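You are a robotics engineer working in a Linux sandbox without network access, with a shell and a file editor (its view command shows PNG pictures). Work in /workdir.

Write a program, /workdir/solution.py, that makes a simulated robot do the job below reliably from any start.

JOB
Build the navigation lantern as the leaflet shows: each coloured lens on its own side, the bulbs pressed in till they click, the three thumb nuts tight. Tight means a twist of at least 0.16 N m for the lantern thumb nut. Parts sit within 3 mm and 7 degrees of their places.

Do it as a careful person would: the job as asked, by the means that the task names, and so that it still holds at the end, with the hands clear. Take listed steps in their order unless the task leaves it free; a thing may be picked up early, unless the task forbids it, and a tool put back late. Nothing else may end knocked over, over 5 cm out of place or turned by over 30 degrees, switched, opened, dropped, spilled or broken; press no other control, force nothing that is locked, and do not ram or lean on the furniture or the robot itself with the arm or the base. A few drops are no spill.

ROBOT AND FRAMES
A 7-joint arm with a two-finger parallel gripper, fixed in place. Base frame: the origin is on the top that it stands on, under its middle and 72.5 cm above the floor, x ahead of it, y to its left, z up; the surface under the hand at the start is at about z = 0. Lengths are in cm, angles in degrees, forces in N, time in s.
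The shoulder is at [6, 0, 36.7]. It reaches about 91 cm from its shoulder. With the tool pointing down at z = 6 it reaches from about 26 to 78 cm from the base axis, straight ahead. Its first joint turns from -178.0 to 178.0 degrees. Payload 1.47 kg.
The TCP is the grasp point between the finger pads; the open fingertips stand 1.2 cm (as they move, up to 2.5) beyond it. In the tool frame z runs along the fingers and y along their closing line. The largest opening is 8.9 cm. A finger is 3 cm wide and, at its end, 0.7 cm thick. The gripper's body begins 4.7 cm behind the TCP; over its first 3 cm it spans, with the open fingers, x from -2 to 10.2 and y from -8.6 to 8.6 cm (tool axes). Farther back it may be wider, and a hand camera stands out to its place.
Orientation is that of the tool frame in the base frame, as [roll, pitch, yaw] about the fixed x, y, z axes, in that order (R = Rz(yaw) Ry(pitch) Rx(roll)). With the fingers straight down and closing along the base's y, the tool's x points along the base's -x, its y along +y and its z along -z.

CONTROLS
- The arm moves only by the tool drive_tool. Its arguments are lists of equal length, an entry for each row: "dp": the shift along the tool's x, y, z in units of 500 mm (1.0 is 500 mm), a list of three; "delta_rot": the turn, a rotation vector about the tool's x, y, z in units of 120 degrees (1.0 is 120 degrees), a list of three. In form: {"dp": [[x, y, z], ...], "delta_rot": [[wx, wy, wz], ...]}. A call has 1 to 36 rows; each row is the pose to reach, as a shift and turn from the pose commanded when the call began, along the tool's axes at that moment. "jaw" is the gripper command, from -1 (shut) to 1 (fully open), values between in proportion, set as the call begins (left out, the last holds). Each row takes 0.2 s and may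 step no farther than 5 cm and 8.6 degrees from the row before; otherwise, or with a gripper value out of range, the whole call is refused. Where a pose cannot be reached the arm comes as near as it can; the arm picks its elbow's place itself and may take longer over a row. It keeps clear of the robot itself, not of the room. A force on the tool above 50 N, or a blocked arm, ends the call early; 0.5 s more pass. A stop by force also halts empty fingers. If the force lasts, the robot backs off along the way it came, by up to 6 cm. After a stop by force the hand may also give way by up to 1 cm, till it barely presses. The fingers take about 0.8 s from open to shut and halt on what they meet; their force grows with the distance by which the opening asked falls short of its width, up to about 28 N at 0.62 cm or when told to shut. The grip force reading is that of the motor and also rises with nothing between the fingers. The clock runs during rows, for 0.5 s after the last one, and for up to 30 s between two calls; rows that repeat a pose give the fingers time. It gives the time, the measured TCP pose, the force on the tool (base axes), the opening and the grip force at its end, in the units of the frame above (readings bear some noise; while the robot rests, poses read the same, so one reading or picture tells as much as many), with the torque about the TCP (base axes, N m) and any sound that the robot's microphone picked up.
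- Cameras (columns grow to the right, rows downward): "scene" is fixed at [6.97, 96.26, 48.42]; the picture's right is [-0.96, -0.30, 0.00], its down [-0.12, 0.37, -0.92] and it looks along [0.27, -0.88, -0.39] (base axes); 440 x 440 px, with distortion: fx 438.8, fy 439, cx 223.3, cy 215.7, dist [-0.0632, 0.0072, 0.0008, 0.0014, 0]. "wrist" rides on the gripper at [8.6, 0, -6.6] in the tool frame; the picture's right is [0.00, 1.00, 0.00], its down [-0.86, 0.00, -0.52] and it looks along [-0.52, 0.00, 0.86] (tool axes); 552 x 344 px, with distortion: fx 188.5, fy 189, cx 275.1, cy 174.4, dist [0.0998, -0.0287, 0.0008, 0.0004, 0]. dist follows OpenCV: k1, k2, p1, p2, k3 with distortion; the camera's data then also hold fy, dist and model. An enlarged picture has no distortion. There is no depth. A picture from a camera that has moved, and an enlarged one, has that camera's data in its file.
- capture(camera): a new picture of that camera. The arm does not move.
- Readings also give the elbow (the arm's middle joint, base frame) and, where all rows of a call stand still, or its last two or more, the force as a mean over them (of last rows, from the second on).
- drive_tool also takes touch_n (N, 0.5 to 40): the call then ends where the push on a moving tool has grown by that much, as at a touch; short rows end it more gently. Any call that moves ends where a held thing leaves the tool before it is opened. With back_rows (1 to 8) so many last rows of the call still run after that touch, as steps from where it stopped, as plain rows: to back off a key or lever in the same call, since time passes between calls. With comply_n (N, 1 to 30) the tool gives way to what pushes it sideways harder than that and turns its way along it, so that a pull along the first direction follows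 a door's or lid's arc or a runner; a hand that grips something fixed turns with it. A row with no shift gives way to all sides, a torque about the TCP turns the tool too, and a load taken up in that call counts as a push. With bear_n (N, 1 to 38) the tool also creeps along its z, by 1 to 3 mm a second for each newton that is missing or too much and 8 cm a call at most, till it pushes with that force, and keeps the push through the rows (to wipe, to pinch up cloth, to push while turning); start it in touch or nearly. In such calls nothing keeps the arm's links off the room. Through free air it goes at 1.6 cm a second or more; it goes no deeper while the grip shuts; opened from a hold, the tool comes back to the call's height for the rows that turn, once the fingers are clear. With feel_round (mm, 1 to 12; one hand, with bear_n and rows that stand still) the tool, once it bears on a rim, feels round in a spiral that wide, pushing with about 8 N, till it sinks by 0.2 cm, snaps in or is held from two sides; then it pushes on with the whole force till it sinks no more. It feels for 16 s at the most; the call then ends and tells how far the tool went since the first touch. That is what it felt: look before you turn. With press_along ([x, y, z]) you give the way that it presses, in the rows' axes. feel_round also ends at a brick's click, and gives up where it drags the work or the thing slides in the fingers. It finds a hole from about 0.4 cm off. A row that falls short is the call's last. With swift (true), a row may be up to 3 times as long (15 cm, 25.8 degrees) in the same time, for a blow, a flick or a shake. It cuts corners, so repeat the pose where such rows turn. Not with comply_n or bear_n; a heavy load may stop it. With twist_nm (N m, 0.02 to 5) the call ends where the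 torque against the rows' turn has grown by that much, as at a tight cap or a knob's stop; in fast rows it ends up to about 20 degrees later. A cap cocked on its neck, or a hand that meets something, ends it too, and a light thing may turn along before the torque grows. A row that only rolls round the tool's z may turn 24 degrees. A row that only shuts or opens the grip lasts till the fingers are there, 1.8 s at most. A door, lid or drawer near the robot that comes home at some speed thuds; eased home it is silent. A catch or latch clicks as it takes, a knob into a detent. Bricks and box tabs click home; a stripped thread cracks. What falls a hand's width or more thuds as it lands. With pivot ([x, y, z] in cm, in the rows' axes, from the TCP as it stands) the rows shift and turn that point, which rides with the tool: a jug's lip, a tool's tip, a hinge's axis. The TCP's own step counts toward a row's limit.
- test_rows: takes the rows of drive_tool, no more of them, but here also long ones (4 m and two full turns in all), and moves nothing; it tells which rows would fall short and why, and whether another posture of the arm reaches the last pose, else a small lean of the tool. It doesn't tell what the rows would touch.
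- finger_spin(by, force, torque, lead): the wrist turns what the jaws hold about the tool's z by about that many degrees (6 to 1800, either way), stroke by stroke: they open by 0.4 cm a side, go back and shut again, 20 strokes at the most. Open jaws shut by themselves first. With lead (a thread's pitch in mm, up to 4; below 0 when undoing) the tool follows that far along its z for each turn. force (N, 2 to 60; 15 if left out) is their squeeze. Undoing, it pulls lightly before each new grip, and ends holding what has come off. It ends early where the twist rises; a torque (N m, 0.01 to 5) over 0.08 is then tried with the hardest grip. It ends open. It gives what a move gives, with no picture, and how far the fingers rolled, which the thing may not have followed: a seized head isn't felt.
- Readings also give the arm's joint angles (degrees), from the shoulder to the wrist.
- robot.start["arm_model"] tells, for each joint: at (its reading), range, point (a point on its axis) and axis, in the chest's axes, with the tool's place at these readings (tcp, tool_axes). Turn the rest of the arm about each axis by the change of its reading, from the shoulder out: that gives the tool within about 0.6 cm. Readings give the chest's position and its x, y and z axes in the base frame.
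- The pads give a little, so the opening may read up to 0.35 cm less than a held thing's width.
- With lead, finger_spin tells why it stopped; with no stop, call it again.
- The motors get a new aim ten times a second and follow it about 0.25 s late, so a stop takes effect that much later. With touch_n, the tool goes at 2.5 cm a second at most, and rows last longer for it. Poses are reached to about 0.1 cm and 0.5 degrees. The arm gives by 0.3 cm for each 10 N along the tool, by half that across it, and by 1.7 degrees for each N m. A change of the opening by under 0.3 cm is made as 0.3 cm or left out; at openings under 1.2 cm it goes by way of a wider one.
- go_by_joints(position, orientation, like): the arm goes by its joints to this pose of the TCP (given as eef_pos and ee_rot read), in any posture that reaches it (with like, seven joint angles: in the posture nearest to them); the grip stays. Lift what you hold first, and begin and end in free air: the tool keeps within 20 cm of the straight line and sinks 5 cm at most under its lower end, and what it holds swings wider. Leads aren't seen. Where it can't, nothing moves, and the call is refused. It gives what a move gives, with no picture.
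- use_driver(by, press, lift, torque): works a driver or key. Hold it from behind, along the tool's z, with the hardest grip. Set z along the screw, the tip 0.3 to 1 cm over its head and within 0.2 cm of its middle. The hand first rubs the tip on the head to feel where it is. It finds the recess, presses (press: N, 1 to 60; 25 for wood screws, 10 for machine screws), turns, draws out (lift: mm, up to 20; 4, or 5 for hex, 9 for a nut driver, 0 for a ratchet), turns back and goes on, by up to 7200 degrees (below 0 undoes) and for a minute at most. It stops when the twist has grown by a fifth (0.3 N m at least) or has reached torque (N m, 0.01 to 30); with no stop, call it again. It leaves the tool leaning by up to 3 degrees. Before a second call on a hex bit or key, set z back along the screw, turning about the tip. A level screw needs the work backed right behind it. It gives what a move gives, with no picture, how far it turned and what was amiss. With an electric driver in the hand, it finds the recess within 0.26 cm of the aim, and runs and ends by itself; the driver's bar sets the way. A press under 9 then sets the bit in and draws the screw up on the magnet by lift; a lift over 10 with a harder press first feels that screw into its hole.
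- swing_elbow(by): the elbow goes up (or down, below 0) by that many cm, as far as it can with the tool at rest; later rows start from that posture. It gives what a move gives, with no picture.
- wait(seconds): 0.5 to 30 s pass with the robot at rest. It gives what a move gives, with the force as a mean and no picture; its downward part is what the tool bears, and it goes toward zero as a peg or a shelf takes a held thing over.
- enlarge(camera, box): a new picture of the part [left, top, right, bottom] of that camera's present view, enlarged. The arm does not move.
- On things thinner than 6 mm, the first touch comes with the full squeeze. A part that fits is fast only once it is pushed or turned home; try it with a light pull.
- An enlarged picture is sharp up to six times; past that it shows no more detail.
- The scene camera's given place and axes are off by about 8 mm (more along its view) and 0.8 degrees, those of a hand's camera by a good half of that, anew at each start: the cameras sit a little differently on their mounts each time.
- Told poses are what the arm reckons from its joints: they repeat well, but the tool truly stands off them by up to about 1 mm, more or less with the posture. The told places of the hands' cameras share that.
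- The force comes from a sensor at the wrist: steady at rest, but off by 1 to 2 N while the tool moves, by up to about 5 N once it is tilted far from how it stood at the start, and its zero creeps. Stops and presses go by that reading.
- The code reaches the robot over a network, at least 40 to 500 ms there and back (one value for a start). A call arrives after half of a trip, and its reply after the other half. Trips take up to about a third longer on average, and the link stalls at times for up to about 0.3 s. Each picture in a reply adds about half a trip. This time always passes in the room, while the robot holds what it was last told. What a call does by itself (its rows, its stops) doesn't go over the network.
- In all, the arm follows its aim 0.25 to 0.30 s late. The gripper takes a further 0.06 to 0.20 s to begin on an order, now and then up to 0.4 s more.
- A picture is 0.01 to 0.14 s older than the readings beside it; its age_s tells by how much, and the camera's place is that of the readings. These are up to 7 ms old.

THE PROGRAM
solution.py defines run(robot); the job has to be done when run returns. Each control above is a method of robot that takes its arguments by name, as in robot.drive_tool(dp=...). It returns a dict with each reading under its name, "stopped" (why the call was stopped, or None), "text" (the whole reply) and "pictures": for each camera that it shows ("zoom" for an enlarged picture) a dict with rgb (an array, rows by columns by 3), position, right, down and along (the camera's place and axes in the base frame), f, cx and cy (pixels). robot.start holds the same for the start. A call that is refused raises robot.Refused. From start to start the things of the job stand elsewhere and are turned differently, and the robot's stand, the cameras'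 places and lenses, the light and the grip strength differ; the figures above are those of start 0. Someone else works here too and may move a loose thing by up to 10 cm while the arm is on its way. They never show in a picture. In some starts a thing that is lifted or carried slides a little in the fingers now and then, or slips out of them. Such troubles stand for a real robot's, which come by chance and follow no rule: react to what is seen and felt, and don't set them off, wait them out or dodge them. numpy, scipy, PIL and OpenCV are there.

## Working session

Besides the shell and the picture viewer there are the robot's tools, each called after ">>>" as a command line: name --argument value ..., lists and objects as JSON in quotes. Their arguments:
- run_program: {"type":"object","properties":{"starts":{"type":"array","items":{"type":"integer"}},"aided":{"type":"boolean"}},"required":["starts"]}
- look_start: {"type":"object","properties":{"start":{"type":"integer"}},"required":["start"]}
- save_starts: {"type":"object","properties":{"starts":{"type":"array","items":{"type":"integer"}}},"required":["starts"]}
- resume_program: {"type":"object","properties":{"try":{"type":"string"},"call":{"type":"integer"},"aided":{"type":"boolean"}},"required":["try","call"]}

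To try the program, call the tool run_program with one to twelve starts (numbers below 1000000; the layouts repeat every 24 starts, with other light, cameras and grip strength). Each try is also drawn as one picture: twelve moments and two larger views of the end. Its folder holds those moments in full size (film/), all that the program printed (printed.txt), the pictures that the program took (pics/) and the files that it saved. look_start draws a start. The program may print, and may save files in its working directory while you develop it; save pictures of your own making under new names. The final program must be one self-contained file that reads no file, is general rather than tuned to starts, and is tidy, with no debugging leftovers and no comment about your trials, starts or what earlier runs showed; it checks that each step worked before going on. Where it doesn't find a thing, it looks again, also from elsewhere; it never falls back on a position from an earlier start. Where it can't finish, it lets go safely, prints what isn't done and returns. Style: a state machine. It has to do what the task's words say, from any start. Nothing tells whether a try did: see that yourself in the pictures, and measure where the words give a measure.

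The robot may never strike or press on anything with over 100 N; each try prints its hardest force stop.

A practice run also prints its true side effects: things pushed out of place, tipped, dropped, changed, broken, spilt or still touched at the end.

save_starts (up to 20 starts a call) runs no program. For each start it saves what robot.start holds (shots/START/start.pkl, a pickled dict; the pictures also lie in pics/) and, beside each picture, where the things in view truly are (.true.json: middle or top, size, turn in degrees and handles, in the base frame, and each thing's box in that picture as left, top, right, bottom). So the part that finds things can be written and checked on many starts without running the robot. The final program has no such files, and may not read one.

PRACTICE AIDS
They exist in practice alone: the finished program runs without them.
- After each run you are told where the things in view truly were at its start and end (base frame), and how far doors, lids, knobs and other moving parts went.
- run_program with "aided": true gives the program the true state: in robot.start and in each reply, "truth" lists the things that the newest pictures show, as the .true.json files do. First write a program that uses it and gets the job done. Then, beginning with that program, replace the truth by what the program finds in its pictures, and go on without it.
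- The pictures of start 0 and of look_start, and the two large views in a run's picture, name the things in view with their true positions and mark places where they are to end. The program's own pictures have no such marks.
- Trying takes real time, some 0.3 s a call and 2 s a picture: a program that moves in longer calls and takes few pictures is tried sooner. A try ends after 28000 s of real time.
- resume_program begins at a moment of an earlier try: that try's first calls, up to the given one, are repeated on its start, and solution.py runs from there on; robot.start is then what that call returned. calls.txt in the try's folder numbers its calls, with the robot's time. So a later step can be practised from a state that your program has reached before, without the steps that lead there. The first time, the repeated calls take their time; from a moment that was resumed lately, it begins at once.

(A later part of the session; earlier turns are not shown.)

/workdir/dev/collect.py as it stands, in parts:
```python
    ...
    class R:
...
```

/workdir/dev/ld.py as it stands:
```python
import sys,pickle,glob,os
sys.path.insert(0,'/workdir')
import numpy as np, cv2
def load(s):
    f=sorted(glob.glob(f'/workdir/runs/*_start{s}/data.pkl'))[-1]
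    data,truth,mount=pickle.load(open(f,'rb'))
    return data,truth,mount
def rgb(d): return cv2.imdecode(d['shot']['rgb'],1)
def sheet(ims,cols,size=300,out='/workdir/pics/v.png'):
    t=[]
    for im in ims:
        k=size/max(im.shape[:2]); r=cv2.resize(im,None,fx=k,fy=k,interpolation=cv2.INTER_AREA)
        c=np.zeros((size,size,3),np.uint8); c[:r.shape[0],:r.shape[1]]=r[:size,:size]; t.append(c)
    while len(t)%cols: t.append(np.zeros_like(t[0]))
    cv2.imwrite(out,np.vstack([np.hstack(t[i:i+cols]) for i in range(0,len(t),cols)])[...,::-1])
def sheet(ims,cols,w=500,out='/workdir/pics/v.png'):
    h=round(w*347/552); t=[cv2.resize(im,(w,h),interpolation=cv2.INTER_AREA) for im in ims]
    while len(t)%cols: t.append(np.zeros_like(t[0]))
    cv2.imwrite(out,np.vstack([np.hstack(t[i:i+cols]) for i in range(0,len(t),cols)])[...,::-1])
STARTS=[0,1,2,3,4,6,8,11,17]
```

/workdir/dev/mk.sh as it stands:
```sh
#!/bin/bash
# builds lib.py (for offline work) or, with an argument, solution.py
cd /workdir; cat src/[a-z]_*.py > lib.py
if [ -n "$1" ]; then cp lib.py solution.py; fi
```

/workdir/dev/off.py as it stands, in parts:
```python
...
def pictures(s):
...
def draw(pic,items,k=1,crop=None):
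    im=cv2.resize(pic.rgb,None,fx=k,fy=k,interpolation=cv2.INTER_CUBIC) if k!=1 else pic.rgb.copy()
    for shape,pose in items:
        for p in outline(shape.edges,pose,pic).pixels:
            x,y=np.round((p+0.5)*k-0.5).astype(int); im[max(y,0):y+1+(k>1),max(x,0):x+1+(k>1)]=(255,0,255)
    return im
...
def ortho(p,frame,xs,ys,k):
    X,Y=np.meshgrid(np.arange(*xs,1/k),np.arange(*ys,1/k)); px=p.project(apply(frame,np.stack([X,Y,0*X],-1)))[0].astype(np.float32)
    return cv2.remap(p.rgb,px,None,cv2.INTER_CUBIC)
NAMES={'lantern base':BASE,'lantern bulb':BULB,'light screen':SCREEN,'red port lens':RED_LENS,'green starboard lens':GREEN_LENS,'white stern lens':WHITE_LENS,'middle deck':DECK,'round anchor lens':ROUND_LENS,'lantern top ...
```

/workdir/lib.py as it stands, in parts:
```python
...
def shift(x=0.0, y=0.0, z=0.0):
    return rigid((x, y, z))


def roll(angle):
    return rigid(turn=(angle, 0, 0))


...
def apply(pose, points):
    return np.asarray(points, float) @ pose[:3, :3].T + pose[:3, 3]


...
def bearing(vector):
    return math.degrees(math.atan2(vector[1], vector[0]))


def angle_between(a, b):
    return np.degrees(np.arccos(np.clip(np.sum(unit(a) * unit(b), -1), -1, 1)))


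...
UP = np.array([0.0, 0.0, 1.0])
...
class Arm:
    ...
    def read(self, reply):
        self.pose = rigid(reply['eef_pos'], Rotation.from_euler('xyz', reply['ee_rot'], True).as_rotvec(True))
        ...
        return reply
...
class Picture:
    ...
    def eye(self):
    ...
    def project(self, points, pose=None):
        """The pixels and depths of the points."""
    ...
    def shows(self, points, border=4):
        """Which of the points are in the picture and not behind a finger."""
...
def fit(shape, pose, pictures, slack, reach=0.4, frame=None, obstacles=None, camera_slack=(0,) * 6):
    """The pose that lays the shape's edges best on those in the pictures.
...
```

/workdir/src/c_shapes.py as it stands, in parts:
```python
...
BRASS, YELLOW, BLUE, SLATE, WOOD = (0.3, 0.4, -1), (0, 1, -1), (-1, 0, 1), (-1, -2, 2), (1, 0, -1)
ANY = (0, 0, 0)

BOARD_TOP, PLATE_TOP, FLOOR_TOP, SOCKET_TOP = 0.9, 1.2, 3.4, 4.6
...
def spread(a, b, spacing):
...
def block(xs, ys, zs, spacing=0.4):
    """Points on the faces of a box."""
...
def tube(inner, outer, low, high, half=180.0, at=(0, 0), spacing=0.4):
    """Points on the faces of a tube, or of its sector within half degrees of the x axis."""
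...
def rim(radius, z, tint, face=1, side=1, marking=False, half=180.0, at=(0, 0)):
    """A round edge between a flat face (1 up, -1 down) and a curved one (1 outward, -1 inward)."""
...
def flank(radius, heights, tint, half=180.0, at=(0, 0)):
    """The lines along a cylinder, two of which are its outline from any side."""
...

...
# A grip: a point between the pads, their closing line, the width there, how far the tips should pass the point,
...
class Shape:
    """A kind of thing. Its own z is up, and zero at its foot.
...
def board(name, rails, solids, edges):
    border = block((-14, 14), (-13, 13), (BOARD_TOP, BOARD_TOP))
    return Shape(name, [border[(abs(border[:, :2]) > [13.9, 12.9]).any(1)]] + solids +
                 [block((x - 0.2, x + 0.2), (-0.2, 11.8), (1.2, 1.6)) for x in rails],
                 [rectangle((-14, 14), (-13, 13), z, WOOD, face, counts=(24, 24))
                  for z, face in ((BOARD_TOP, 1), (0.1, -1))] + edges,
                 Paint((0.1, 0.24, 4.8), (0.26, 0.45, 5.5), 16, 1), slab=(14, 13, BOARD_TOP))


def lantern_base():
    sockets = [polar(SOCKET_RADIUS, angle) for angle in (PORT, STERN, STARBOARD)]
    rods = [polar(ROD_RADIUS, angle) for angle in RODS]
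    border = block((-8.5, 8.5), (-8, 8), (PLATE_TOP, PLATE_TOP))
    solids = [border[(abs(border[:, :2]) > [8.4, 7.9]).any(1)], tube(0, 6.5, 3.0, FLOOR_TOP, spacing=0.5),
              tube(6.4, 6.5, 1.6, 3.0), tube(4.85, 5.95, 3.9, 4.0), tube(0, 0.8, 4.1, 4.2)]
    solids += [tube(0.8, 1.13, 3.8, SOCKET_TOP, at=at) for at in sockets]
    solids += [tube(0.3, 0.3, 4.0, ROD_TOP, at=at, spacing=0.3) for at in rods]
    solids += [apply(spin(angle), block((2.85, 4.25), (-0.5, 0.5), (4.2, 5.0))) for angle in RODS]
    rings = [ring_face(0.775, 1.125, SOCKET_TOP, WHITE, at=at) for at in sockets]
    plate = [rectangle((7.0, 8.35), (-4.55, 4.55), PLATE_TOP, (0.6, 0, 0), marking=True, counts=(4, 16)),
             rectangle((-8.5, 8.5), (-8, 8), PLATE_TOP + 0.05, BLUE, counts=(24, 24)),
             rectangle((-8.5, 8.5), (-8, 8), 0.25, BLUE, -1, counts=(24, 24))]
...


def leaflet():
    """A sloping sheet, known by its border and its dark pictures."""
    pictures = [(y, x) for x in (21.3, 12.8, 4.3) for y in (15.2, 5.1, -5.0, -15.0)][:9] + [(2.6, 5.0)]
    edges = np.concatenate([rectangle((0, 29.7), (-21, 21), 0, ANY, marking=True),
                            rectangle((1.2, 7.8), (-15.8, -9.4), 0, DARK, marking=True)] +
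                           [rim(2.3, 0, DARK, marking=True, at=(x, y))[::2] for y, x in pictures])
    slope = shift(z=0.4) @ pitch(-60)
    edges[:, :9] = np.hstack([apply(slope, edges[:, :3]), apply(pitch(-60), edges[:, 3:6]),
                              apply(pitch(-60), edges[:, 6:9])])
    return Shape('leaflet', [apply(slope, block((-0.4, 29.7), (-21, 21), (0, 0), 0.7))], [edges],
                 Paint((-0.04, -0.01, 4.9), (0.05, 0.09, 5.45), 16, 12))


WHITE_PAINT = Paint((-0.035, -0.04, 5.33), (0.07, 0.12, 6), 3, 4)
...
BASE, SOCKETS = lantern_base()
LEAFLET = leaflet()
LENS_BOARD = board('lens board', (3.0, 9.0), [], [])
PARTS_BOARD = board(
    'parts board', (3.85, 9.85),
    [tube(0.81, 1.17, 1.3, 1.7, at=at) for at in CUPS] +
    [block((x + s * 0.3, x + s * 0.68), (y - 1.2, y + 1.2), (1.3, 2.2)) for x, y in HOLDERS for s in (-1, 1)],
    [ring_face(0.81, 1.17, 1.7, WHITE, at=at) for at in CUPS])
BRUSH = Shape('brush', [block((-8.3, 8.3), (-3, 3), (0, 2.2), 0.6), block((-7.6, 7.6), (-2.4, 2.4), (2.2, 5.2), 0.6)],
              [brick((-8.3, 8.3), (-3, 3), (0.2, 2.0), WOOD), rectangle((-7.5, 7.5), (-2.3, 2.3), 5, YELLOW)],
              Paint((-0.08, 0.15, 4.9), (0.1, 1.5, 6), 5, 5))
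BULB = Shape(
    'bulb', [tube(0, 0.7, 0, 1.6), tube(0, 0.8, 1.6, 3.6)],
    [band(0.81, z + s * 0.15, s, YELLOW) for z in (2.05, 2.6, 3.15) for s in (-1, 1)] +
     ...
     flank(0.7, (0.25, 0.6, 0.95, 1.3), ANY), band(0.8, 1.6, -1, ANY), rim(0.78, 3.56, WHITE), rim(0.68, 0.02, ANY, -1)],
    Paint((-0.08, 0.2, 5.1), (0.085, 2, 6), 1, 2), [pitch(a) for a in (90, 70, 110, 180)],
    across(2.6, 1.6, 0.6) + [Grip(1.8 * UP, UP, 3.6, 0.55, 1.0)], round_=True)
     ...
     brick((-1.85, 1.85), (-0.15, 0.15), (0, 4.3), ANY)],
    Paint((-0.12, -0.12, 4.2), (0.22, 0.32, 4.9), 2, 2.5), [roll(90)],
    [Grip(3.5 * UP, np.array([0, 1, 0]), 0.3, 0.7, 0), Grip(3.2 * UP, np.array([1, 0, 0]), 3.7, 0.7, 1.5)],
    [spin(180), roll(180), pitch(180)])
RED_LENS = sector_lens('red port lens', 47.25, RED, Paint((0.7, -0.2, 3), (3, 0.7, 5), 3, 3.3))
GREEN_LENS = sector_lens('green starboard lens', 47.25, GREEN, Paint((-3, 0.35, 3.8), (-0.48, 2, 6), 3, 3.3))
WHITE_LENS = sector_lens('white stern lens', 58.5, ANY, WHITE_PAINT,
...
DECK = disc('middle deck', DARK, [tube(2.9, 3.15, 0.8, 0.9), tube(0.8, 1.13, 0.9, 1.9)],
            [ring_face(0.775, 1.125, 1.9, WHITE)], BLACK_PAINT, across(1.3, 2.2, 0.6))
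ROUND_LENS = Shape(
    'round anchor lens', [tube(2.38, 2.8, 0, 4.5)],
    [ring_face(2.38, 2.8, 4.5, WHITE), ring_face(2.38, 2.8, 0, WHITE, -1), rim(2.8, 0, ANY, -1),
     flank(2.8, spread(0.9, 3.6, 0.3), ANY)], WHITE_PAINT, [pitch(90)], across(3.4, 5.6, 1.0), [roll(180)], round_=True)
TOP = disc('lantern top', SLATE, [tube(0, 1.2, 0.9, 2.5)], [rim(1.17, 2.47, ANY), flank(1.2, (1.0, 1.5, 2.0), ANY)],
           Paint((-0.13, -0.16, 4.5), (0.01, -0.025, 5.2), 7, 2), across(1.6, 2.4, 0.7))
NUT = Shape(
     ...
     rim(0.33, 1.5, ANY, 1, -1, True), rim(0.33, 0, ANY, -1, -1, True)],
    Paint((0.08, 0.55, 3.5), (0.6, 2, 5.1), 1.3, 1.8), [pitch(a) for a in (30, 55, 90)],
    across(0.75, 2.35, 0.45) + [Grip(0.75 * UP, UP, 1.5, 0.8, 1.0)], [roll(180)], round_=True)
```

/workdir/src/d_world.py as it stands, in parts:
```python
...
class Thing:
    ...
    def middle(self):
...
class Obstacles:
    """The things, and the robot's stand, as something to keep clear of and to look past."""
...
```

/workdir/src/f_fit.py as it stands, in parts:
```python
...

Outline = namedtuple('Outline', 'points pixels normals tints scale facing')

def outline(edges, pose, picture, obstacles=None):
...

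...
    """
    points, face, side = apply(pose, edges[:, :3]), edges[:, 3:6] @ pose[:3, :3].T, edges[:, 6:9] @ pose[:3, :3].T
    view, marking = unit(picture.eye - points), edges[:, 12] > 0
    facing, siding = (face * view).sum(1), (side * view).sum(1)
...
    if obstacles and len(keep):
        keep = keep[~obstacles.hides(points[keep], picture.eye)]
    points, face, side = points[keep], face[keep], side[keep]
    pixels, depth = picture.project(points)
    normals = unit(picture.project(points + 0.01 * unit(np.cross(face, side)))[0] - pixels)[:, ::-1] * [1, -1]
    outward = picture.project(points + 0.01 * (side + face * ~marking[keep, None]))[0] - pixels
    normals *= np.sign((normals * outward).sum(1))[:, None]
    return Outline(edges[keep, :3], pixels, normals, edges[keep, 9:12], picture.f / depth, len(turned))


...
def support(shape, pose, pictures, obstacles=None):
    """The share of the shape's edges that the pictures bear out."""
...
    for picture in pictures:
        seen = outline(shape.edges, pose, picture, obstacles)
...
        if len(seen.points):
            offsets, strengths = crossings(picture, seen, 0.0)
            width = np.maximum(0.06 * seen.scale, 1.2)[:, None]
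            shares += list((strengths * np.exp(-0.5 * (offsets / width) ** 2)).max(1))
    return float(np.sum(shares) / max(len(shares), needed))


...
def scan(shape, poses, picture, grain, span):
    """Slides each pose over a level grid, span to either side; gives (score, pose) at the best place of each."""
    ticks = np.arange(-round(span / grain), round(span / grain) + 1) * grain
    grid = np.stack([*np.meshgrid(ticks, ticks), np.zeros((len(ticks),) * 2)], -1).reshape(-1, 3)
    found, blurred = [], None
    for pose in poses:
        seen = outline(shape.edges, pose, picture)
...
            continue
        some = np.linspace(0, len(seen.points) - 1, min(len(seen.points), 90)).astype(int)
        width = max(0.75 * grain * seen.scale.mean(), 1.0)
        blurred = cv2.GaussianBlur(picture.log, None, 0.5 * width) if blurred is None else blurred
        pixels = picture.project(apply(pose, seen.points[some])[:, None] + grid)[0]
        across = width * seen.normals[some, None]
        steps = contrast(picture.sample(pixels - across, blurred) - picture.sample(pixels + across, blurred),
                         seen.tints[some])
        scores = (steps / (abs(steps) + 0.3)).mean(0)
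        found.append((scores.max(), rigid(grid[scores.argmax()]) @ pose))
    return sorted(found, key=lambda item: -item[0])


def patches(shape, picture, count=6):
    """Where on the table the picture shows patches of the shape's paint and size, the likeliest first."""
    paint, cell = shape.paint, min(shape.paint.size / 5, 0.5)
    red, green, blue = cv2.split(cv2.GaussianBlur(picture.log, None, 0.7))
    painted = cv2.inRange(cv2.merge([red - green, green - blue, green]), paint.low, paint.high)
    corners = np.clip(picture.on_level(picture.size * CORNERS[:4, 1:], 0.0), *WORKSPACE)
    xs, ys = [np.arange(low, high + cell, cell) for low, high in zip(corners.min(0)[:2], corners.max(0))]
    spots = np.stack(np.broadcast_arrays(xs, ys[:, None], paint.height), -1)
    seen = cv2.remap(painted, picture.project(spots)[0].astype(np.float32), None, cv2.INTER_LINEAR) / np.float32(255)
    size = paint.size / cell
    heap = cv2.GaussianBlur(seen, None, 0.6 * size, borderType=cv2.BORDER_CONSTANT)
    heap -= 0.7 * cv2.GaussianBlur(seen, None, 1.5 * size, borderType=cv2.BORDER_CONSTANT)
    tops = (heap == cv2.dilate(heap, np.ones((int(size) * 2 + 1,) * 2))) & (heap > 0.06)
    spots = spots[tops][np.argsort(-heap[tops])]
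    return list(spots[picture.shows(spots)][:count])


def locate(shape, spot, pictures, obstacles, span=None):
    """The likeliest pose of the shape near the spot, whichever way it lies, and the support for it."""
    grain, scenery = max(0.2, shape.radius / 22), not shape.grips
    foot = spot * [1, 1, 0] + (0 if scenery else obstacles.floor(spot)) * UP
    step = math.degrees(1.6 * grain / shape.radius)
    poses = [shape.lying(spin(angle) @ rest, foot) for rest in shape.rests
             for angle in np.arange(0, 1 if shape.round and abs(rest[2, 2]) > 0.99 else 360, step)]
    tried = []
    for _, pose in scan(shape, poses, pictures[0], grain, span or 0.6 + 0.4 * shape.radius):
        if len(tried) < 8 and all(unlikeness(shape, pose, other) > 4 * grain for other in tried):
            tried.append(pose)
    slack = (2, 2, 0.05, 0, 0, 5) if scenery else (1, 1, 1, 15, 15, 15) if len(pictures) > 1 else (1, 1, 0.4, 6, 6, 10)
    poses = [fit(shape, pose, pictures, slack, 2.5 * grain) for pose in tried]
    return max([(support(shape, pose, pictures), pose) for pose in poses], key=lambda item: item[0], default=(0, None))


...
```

```bash
cd /workdir && python3 - <<'E'
s=open('src/f_fit.py').read()
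s=s.replace("'points pixels normals tints scale'","'points pixels normals tints scale facing'")
s=s.replace('''    """The edges that the picture should show: own points, pixels, outward normals, tints and pixels per cm."""''',
'''    """The edges that the picture should show: own points, pixels, outward normals, tints, pixels per cm.

    With them comes the number of edges that face the camera, whether they show or not.
    """''')
s=s.replace("""    keep = np.flatnonzero(np.where(marking, facing > 0.25, facing * siding < 0))
    keep = keep[picture.shows(points[keep])]
""","""    turned = np.flatnonzero(np.where(marking, facing > 0.25, facing * siding < 0))
    keep = turned[picture.shows(points[turned])]
""")
s=s.replace("picture.f / depth)\n","picture.f / depth, len(turned))\n")
s=s.replace("""    shares = []
    for picture in pictures:
        seen = outline(shape.edges, pose, picture, obstacles)
""","""    shares, needed = [], 1
    for picture in pictures:
        seen = outline(shape.edges, pose, picture, obstacles)
        needed = max(needed, seen.facing * (0.25 if obstacles else 0.8))
""").replace("max(len(shares), 25))","max(len(shares), needed))")
s=s.replace("        if len(seen.points) < 20:\n","        if len(seen.points) < max(10, 0.4 * seen.facing):\n")
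s=s.replace("shape.slab[2] if shape.slab else shape.middle[2] + 0.6), -1)","paint.height), -1)")
s=s.replace("span or 0.7 + 0.3 * shape.radius","span or 0.6 + 0.4 * shape.radius")
open('src/f_fit.py','w').write(s)
s=open('src/c_shapes.py').read()
s=s.replace("""# A paint bounds the logarithms of red over green, green over blue, and green; size is that of its patch on a thing.
Paint = namedtuple('Paint', 'low high size')""","""# A paint bounds the logarithms of red over green, green over blue, and green. Its patch has a size and a height.
Paint = namedtuple('Paint', 'low high size height')""")
s=s.replace("(0.26, 0.45, 5.5), 10)","(0.26, 0.45, 5.5), 16, 1)")
s=s.replace("    paint = Paint((-0.55, -0.36, 4.2), (-0.26, -0.16, 5.1), 9)\n","")
s=s.replace("""    return Shape('lantern base', solids, rings + plate, paint, slab=(8.5, 8, PLATE_TOP)), Shape('', solids, rings, paint)""",
"""    return (Shape('lantern base', solids, rings + plate, BLACK_PAINT, slab=(8.5, 8, PLATE_TOP)),
            Shape('sockets', solids, rings, WHITE_PAINT))""")
s=s.replace("(0.05, 0.09, 5.45), 14))","(0.05, 0.09, 5.45), 16, 12))")
s=s.replace("(0.07, 0.12, 6), 3)\n","(0.07, 0.12, 6), 3, 4)\nBLACK_PAINT = Paint((-0.12, -0.15, 3.0), (0.05, 0.03, 4.55), 7, 2.7)\n")
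s=s.replace("(0.1, 1.5, 6), 5))","(0.1, 1.5, 6), 5, 5))").replace("(0.085, 2, 6), 1)","(0.085, 2, 6), 1, 2)").replace("(0.22, 0.32, 4.9), 2)","(0.22, 0.32, 4.9), 2, 2.5)")
s=s.replace("(3, 0.7, 5), 3)","(3, 0.7, 5), 3, 3.3)").replace("(-0.48, 2, 6), 3)","(-0.48, 2, 6), 3, 3.3)")
s=s.replace("""Paint((-0.12, -0.15, 3.5), (0.05, 0.03, 4.55), 6),
            across""","BLACK_PAINT, across").replace("(0.01, -0.025, 5.2), 6)","(0.01, -0.025, 5.2), 7, 2)").replace("(0.6, 2, 5.1), 1.3)","(0.6, 2, 5.1), 1.3, 1.8)")
open('src/c_shapes.py','w').write(s)
E
dev/mk.sh; cat > dev/sc1.py <<'E'
from off import *
from multiprocessing import Pool
cv2.setNumThreads(1)
def one(s):
    cam,pics,truth=pictures(s); C=cam.correction
    H=[p for p in pics if p.tag=='high']; ob=Obstacles([]); line=str(s); items=[]
    for sh in (BASE,LEAFLET,PARTS_BOARD,LENS_BOARD,BRUSH):
        cam.correction=np.eye(4) if sh in(BASE,LEAFLET) else C
        t0=time.time(); R=[]
        for p in H:
            for spot in patches(sh,p,3):
                if sh is LENS_BOARD and norm(spot-items[2][1][:3,3])<20: continue
                sc,pose=locate(sh,spot,[p]+[q for q in H if q is not p],ob)
                if pose is not None: R.append((sc,pose,spot))
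        R.sort(key=lambda r:-r[0])
        line+='\n  %s %.0fs '%(sh.name[:6],time.time()-t0)+' '.join('%.2f(%.0f,%.0f|%.0f d%.0f)'%(sc,*pose[:2,3],bearing(pose[:3,0]),norm((apply(pose,sh.middle)-spot)[:2])) for sc,pose,spot in R[:4])
        items.append((sh,R[0][1]))
    pickle.dump([p for _,p in items],open(f'scenery{s}.pkl','wb'))
    return line
for l in Pool(2).map(one,STARTS): print(l)
E
cd dev; export OMP_NUM_THREADS=1; time python3 sc1.py
```

```text
0
  lanter 10s 0.17(40,-13|-146 d3) 0.16(61,-62|110 d3) 0.14(-17,3|121 d5) 0.14(10,25|15 d7)
  leafle 6s 0.64(71,17|-178 d10) 0.47(50,7|0 d7) 0.47(50,7|0 d2) 0.18(-19,45|170 d15)
  parts  7s 0.69(31,-19|0 d3) 0.69(31,-19|0 d2) 0.69(31,-19|0 d8) 0.36(31,30|-0 d9)
  lens b 1s 0.75(31,30|-0 d2) 0.75(31,30|-0 d1)
  brush 4s 0.47(60,-32|84 d2) 0.47(60,-32|-96 d1) 0.41(26,-9|180 d5) 0.33(59,-35|82 d3)
1
  lanter 10s 0.25(34,-40|-178 d3) 0.24(34,-39|-3 d3) 0.15(8,-3|-89 d9) 0.14(10,-2|177 d7)
  leafle 7s 0.61(51,-26|1 d9) 0.61(51,-26|1 d9) 0.61(51,-26|1 d5) 0.21(5,50|-167 d10)
  parts  5s 0.81(31,-49|0 d3) 0.81(31,-49|0 d4) 0.32(30,0|-179 d4) 0.32(30,0|-179 d2)
  lens b 2s 0.72(30,0|-179 d4) 0.72(30,0|1 d2) 0.71(30,0|-179 d3)
  brush 2s 0.36(19,5|-90 d4) 0.29(59,-65|-91 d6) 0.23(-24,-67|160 d4)
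2
  lanter 14s 0.24(34,-15|175 d3) 0.23(34,-16|81 d3) 0.17(60,-62|115 d4) 0.15(8,-10|-90 d6)
  leafle 7s 0.48(49,0|3 d6) 0.48(49,0|3 d4) 0.48(49,0|3 d6) 0.18(-8,59|177 d11)
  parts  6s 0.75(32,-19|0 d9) 0.75(32,-19|0 d3) 0.75(32,-19|0 d4) 0.31(32,31|-5 d0)
  lens b 2s 0.69(32,31|-6 d0) 0.69(32,31|174 d1)
  brush 5s 0.42(60,-32|83 d1) 0.42(60,-32|-97 d1) 0.34(42,-24|-89 d2) 0.33(59,-31|-90 d2)
3
  lanter 10s 0.24(40,-11|179 d3) 0.17(10,26|3 d7) 0.16(11,-11|1 d9) 0.16(-18,3|121 d5)
  leafle 5s 0.62(49,6|-2 d2) 0.62(49,6|-2 d6) 0.62(49,6|-2 d7) 0.18(-8,59|177 d8)
  parts  8s 0.73(32,-19|0 d10) 0.73(32,-19|0 d2) 0.73(32,-19|0 d3) 0.36(32,30|180 d1)
  lens b 2s 0.78(32,30|-180 d1) 0.78(32,30|0 d2) 0.26(87,-13|38 d9)
  brush 3s 0.49(60,-32|84 d2) 0.49(60,-32|-96 d2) 0.49(60,-32|84 d1) 0.42(21,25|88 d4)
4
  lanter 11s 0.20(39,-10|72 d2) 0.20(77,-55|88 d8) 0.13(9,-9|-92 d6) 0.13(8,26|176 d7)
  leafle 7s 0.56(49,9|-2 d3) 0.56(49,9|-2 d6) 0.56(49,9|-2 d7) 0.42(-4,74|-117 d5)
  parts  7s 0.65(31,-19|-0 d10) 0.65(31,-19|-0 d3) 0.65(31,-19|-0 d3) 0.33(31,30|-2 d8)
  lens b 1s 0.75(31,30|178 d3) 0.75(31,30|178 d1)
  brush 3s 0.52(59,-32|84 d1) 0.52(59,-32|-96 d2) 0.52(59,-32|83 d1) 0.33(26,-9|179 d0)
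6
  lanter 11s 0.21(14,-20|-12 d8) 0.17(-20,-2|-119 d8) 0.17(-20,6|119 d9) 0.16(15,20|-89 d7)
  leafle 8s 0.66(26,-68|130 d4) 0.59(35,-50|-91 d9) 0.22(72,21|-83 d5) 0.22(51,-33|-165 d7)
  parts  8s 0.71(11,-32|-90 d4) 0.45(12,-22|90 d4) 0.42(11,-32|90 d6) 0.32(60,-31|95 d0)
  lens b 3s 0.71(60,-31|-86 d0) 0.71(60,-31|-86 d0) 0.71(60,-31|94 d1)
  brush 3s 0.48(-1,-59|-178 d1) 0.48(-1,-59|2 d3) 0.45(-14,81|-52 d4) 0.32(-15,79|140 d8)
8
  lanter 10s 0.51(46,4|134 d2) 0.19(29,-74|51 d8) 0.18(39,-24|149 d4) 0.18(39,-24|149 d3)
  leafle 8s 0.51(62,-10|-45 d12) 0.51(62,-10|-45 d7) 0.51(62,-10|-45 d6) 0.21(5,8|17 d11)
  parts  7s 0.67(30,-14|-45 d7) 0.67(30,-14|-45 d3) 0.67(30,-14|-45 d3) 0.29(66,21|133 d3)
  lens b 2s 0.67(66,21|133 d2) 0.67(66,21|133 d2) 0.67(66,21|133 d3)
  brush 1s 0.52(41,-43|-141 d1) 0.52(41,-43|38 d1)
11
  lanter 11s 0.22(36,-50|139 d3) 0.15(11,-6|-9 d6) 0.14(10,-4|163 d8) 0.13(-22,8|-139 d10)
  leafle 4s 0.51(50,-35|-1 d12) 0.51(50,-35|-1 d14) 0.51(50,-35|-1 d5) 0.17(-10,-41|138 d5)
  parts  9s 0.67(32,-59|-0 d4) 0.67(32,-59|-0 d3) 0.36(32,-9|180 d2) 0.36(32,-9|180 d6)
  lens b 2s 0.73(32,-9|180 d1) 0.73(32,-9|180 d6) 0.73(32,-9|180 d2)
  brush 1s 0.33(26,-68|1 d4) 0.30(32,-59|115 d6)
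17
  lanter 9s 0.14(50,-63|175 d4) 0.13(70,-59|-146 d8) 0.13(-20,6|117 d9) 0.13(9,25|92 d5)
  leafle 6s 0.63(48,51|-0 d10) 0.21(47,36|-41 d8) 0.19(50,27|157 d13) 0.17(26,-8|-8 d14)
  parts  5s 0.68(31,21|0 d4) 0.68(31,21|0 d9) 0.68(31,21|0 d4) 0.33(30,70|-176 d5)
  lens b 1s 0.72(30,70|-176 d5) 0.72(30,70|-176 d5)
  brush 4s 0.58(60,9|82 d1) 0.57(60,9|82 d1) 0.57(60,9|-98 d2) 0.38(26,31|0 d2)
real	2m25.258s
user	3m49.845s
sys	0m0.804s
```

```bash
cd /workdir/dev && cat > lf.py <<'E'
from off import *
cam,pics,truth=pictures(8); F=pickle.load(open('scenery8.pkl','rb'))[4]
P=[p for p in pics if p.tag!='high' and p.shows(apply(F,[(8,0,4),(-8,0,4)])).all()]
P=sorted(P,key=lambda p:-p.f)[:4]; print([(p.tag,p.eye.round(),round(p.f)) for p in P])
rows=[]
for p in P[:3]:
    r=[]
    for z in (2,4,5):
        im=ortho(p,F@shift(z=z),(-11,11),(-6,6),24); im[::48,::6]=255,0,255; im[::6,24::48]=255,0,255; r.append(im)
    rows.append(np.hstack(r))
cv2.imwrite('/workdir/pics/v.png',np.vstack(rows)[...,::-1]); print([apply(inv(F),p.eye).round() for p in P])
E
python3 lf.py
```

```text
[('parts board', array([ 30., -15.,  39.]), 271)]
[array([ -9., -30.,  39.])]
```

View /workdir/pics/v.png

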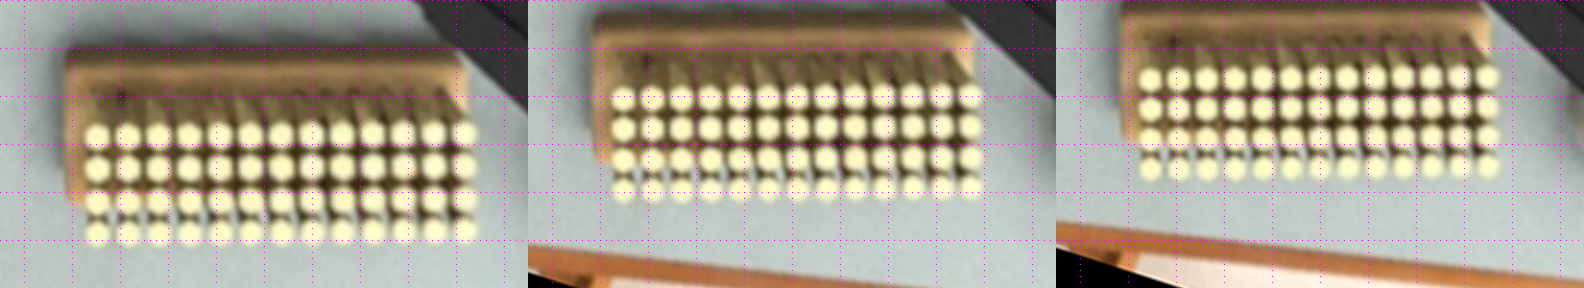

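```bash
cd /workdir && python3 - <<'E'
s=open('src/c_shapes.py').read()
s=s.replace("rings + plate, BLACK_PAINT, slab","rings + plate, blue, slab").replace("    return (Shape('lantern base'","    blue = Paint((-0.55, -0.36, 4.2), (-0.26, -0.16, 5.1), 13, 1.2)\n    return (Shape('lantern base'")
s=s.replace("\nBLACK_PAINT = Paint((-0.12, -0.15, 3.0), (0.05, 0.03, 4.55), 7, 2.7)","").replace("BLACK_PAINT, across","Paint((-0.12, -0.15, 3.5), (0.05, 0.03, 4.55), 7, 2),\n            across")
a=s.index("BRUSH = "); b=s.index("BULB = ")
s=s[:a]+'''BRUSH = Shape(
    'brush', [block((-8.3, 8.3), (-3.1, 3.1), (0, 2), 0.6), block((-7.7, 7.7), (-2.5, 2.5), (2, 4.6), 0.6)],
    [rim(0.47, 4.4, LIGHT, marking=True, at=(1.19 * i, 1.25 * (j - 1.5)))[(i + j) % 4::4]
     for i in range(-6, 7) for j in range(4)], Paint((-0.08, 0.12, 4.9), (0.08, 1.5, 6), 7, 4.4))
'''+s[b:]
s=s.replace("ANY = (0, 0, 0)","LIGHT, ANY = (0.5, 0.5, 0), (0, 0, 0)")
open('src/c_shapes.py','w').write(s)
s=open('src/f_fit.py').read()
s=s.replace("    shares, needed = [], 1\n","    shares, needed = [], 1 if shape.grips else len(shape.edges) / 2\n")
open('src/f_fit.py','w').write(s)
E
dev/mk.sh; cd dev; sed -i 's/for sh in (BASE,LEAFLET,PARTS_BOARD,LENS_BOARD,BRUSH):/for sh in (BASE,LEAFLET,PARTS_BOARD,LENS_BOARD,BRUSH):/; s/R\[:4\]/R[:1]+[r for r in R if gap(r[1],R[0][1])[0]>5][:1]/; s/line+=.\\n  %s %.0fs .%(sh.name\[:6\],time.time()-t0)/line+=" | "+sh.name[:4]+" "/' sc1.py; export OMP_NUM_THREADS=1; time python3 sc1.py
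```

```text
0 | lant 0.60(33,6|-2 d4) | leaf 0.47(50,7|0 d7) 0.18(-19,45|170 d15) | part 0.69(31,-19|0 d3) 0.36(31,30|-0 d9) | lens 0.75(31,30|-0 d2) | brus 0.77(59,-32|-97 d0) 0.15(-9,-35|-105 d3)
1 | lant 0.74(39,-24|7 d4) | leaf 0.61(51,-26|1 d9) 0.21(5,50|-167 d10) | part 0.81(31,-49|0 d3) 0.32(30,0|-179 d4) | lens 0.72(30,0|-179 d4) | brus 0.63(59,-62|-97 d2) 0.17(-22,-68|180 d3)
2 | lant 0.52(30,7|-178 d5) | leaf 0.48(49,0|3 d6) 0.18(-8,59|177 d11) | part 0.75(32,-19|0 d9) 0.31(32,31|-5 d0) | lens 0.69(32,31|-6 d0) | brus 0.74(60,-32|-97 d0) 0.14(-23,-56|-178 d3)
3 | lant 0.72(31,5|-101 d4) | leaf 0.62(49,6|-2 d2) 0.18(-8,59|177 d8) | part 0.73(32,-19|0 d10) 0.36(32,30|180 d1) | lens 0.78(32,30|-180 d1) 0.26(87,-13|38 d9) | brus 0.79(60,-32|83 d0)
4 | lant 0.62(35,6|-0 d4) | leaf 0.56(49,9|-2 d3) 0.20(-19,-58|107 d16) | part 0.65(31,-19|-0 d10) 0.33(31,30|-2 d8) | lens 0.75(31,30|178 d3) | brus 0.76(59,-31|83 d0)
6 | lant 0.84(36,-32|86 d4) | leaf 0.59(35,-50|-91 d11) 0.22(72,21|-83 d5) | part 0.71(11,-32|-90 d4) 0.45(12,-22|90 d4) | lens 0.71(60,-31|-86 d0) | brus 0.82(-1,-59|173 d0) 0.12(-15,75|147 d5)
8 | lant 0.51(46,4|134 d5) | leaf 0.51(62,-10|-45 d12) 0.19(-7,-59|-45 d6) | part 0.67(30,-14|-45 d7) 0.29(66,21|133 d3) | lens 0.67(66,21|133 d2) | brus 0.73(41,-43|-142 d0) 0.10(-25,55|-133 d5)
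11 | lant 0.59(30,-35|178 d3) | leaf 0.51(50,-35|-1 d12) 0.17(-10,-41|138 d5) | part 0.67(32,-59|-0 d4) 0.36(32,-9|180 d2) | lens 0.73(32,-9|180 d1) | brus 0.17(28,-62|-71 d4) 0.13(-18,-70|-91 d5)
17 | lant 0.63(29,46|-180 d3) | leaf 0.63(48,51|-0 d10) 0.21(47,36|-41 d8) | part 0.68(31,21|0 d4) 0.33(30,70|-176 d5) | lens 0.72(30,70|-176 d5) | brus 0.77(59,9|-97 d1)
real	1m43.886s
user	2m59.239s
sys	0m0.535s
```

```bash
cd /workdir/dev; cat > sc2.py <<'E'
from off import *
from multiprocessing import Pool
cv2.setNumThreads(1)
def one(s):
    cam,pics,truth=pictures(s); S=pickle.load(open(f'scenery{s}.pkl','rb'))
    ob=Obstacles([Thing(BASE,cam.base),Thing(PARTS_BOARD,S[2]),Thing(LENS_BOARD,S[3])])
    out=[];ims=[];res=[]
    for i,p in enumerate(pics[:-1]):
        if isinstance(p.tag,tuple) and pics[i+1].tag==p.tag:
            sh=NAMES[p.tag[0]]; c=np.array(p.tag[1]); t=[t for t in truth if t['centre']==p.tag[1]] or [dict(tilt=-1,yaw=0)]
            t0=time.time(); spot=c+np.random.uniform(-.6,.6,3)
            s1,p1=locate(sh,spot,[p],ob)
            sc,pose=locate(sh,spot,[p,pics[i+1]],ob)
            m=apply(pose,sh.middle)-c; tilt=angle_between(pose[:3,2],UP)
            bad=norm(m)>0.3 or sc<0.55 or min(abs(tilt-t[0]['tilt']),abs(180-tilt-t[0]['tilt']))>3
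            res.append((sh.name,pose))
            out.append((sh.name,sc,s1,m,tilt-t[0]['tilt'],time.time()-t0,bad,s,norm(apply(p1,sh.middle)-c)))
            if bad: ims+=[draw(q,[(sh,pose)],2)[100:594,160:944] for q in (p,pics[i+1])]
    pickle.dump(res,open(f'parts{s}.pkl','wb'))
    return out,ims
R=Pool(2).map(one,STARTS); O=[o for r in R for o in r[0]]; ims=[o for r in R for o in r[1]]
for n in sorted({o[0] for o in O}):
    V=[o for o in O if o[0]==n]; M=np.array([o[3] for o in V])
    print(n[:12].ljust(12),len(V),'sup',np.percentile([o[1] for o in V],[0,50]),'single',np.percentile([o[2] for o in V],[0,50]),'err',np.median(M,0),'mad',np.median(abs(M-np.median(M,0)),0),'1err %.1f t %.1f'%(max(o[8] for o in V),np.mean([o[5] for o in V])))
for o in O:
    if o[6]: print(o[7],o[0],'%.2f'%o[1],o[3],round(o[4]))
if ims: sheet(ims[:24],4,420)
E
export OMP_NUM_THREADS=1; time python3 sc2.py
```

```text
bulb         36 sup [0.784 0.843] single [0.689 0.854] err [ 0.011 -0.015  0.032] mad [0.072 0.065 0.039] 1err 0.4 t 1.2
green starbo 9 sup [0.577 0.735] single [0.667 0.736] err [-0.011 -0.027 -0.02 ] mad [0.074 0.067 0.038] 1err 1.3 t 4.1
lantern top  9 sup [0.584 0.683] single [0.649 0.702] err [-0.002 -0.048  0.041] mad [0.092 0.074 0.042] 1err 0.4 t 1.6
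light screen 9 sup [0.653 0.754] single [0.628 0.785] err [-0.021 -0.008 -0.03 ] mad [0.082 0.089 0.027] 1err 0.4 t 1.1
middle deck  9 sup [0.791 0.898] single [0.79  0.916] err [-0.005 -0.024 -0.014] mad [0.076 0.087 0.02 ] 1err 0.2 t 1.7
red port len 9 sup [0.704 0.771] single [0.704 0.788] err [-0.025 -0.042  0.018] mad [0.07  0.056 0.04 ] 1err 0.3 t 4.3
round anchor 9 sup [0.393 0.926] single [0.586 0.953] err [ 0.004 -0.002  0.009] mad [0.056 0.077 0.013] 1err 0.7 t 0.8
thumb nut    19 sup [0.571 0.806] single [0.659 0.839] err [-0.052 -0.029  0.002] mad [0.11  0.072 0.037] 1err 0.6 t 0.6
white stern  9 sup [0.844 0.868] single [0.809 0.899] err [ 0.027 -0.023  0.024] mad [0.044 0.088 0.016] 1err 0.2 t 3.9
0 thumb nut 0.81 [-0.13  -0.102  0.002] 5
1 thumb nut 0.83 [-0.167  0.107  0.052] 5
1 bulb 0.85 [-0.121  0.045 -0.061] -3
2 bulb 0.89 [-0.023 -0.079 -0.028] -3
2 thumb nut 0.83 [-0.04  -0.092 -0.009] 4
3 thumb nut 0.85 [ 0.063 -0.096  0.03 ] 4
4 thumb nut 0.61 [-0.061 -0.107 -0.045] 14
4 thumb nut 0.81 [-0.052  0.136 -0.006] 4
6 thumb nut 0.85 [ 0.039 -0.029  0.134] 4
8 thumb nut 0.76 [0.101 0.038 0.002] -4
8 thumb nut 0.57 [-0.163  0.086 -0.041] -21
8 bulb 0.84 [ 0.027  0.099 -0.008] -3
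11 round anchor lens 0.39 [ 0.312  0.076 -0.107] 83
17 bulb 0.88 [-0.117  0.067  0.057] -3
real	1m59.114s
user	3m22.735s
sys	0m0.462s
```

View /workdir/pics/v.png

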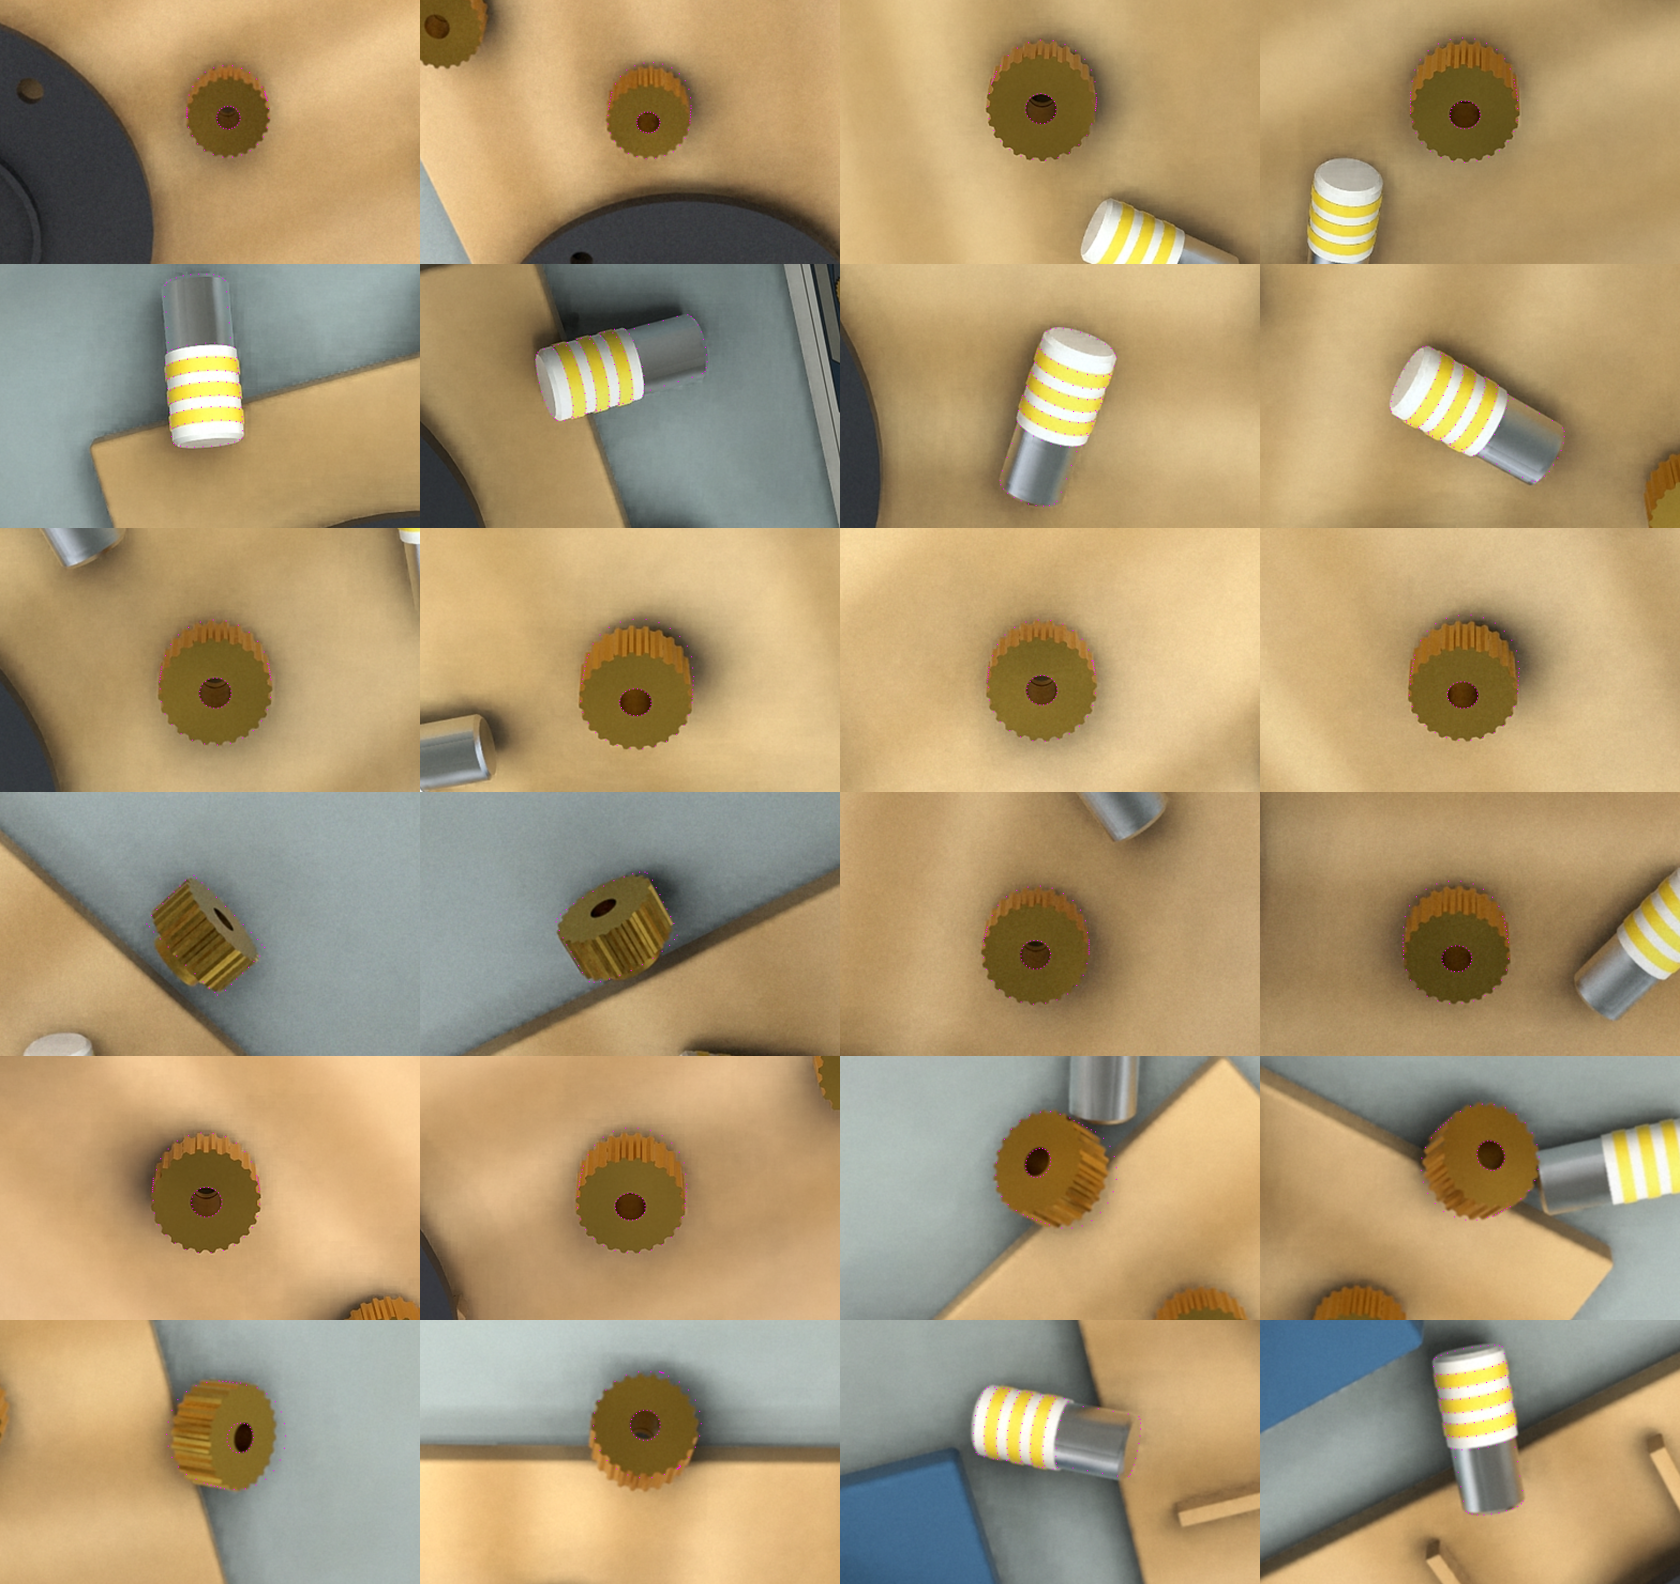

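```bash
cd /workdir/dev; cat > lf.py <<'E'
from off import *
cam,pics,truth=pictures(4)
P=[p for p in pics if isinstance(p.tag,tuple) and p.tag[1]==[35.9,-33.5,1.2]]
def nut(h,r): return Shape('n',[tube(0.33,1.2,0,1.5)],[rim(1.17, 1.5, BRASS), rim(1.17, h, BRASS, -1), flank(1.19, spread(h+0.1, 1.4, 0.15), BRASS),rim(r,0,BRASS,-1),flank(r,(0.08,0.2),BRASS),rim(0.33, 1.5, ANY, 1, -1, True), rim(0.33, 0, ANY, -1, -1, True)],None)
p0=[p for n,p in pickle.load(open('parts4.pkl','rb')) if n=='thumb nut' and p[1,3]<-32][0]
if p0[2,2]<0 and (P[0].eye-p0[:3,3])@p0[:3,2]<0: p0=p0@shift(z=1.5)@roll(180)
best=[]
for h in (0.3,0.4,0.5):
  for r in (0.6,0.7,0.8):
    sh=nut(h,r); q=fit(sh,p0,P,(1,1,1,15,15,15),0.25); best.append((support(sh,q,P),h,r,q)); print(h,r,round(best[-1][0],2),angle_between(q[:3,2],UP).round(1),apply(q,[0,0,.75]),end='; ')
_,h,r,q=max(best,key=lambda b:b[0]); ims=[]
for p in P:
    c=(p.project(q[:3,3])[0]*6).astype(int); ims.append(draw(p,[(nut(h,r),q)],6)[c[1]-347:c[1]+347,c[0]-552:c[0]+552])
cam,pics,truth=pictures(11)
q=[p for n,p in pickle.load(open('parts11.pkl','rb')) if n.startswith('round')][0]
ims+=[draw(p,[(ROUND_LENS,q)],2) for p in pics if isinstance(p.tag,tuple) and p.tag[0].startswith('round')]
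sheet(ims,2,700)
E
python3 lf.py
```

```text
0.3 0.6 0.44 92.7 [ 35.853 -33.46    1.263]; 0.3 0.7 0.48 92.4 [ 35.864 -33.451   1.203]; 0.3 0.8 0.45 93.4 [ 35.878 -33.467   1.207]; 0.4 0.6 0.51 90.6 [ 35.867 -33.426   1.213]; 0.4 0.7 0.53 90.9 [ 35.867 -33.437   1.205]; 0.4 0.8 0.49 91.7 [ 35.871 -33.443   1.196]; 0.5 0.6 0.49 89.0 [ 35.857 -33.401   1.195]; 0.5 0.7 0.5 89.3 [ 35.863 -33.42    1.2  ]; 0.5 0.8 0.45 90.2 [ 35.875 -33.421   1.167]; 
```

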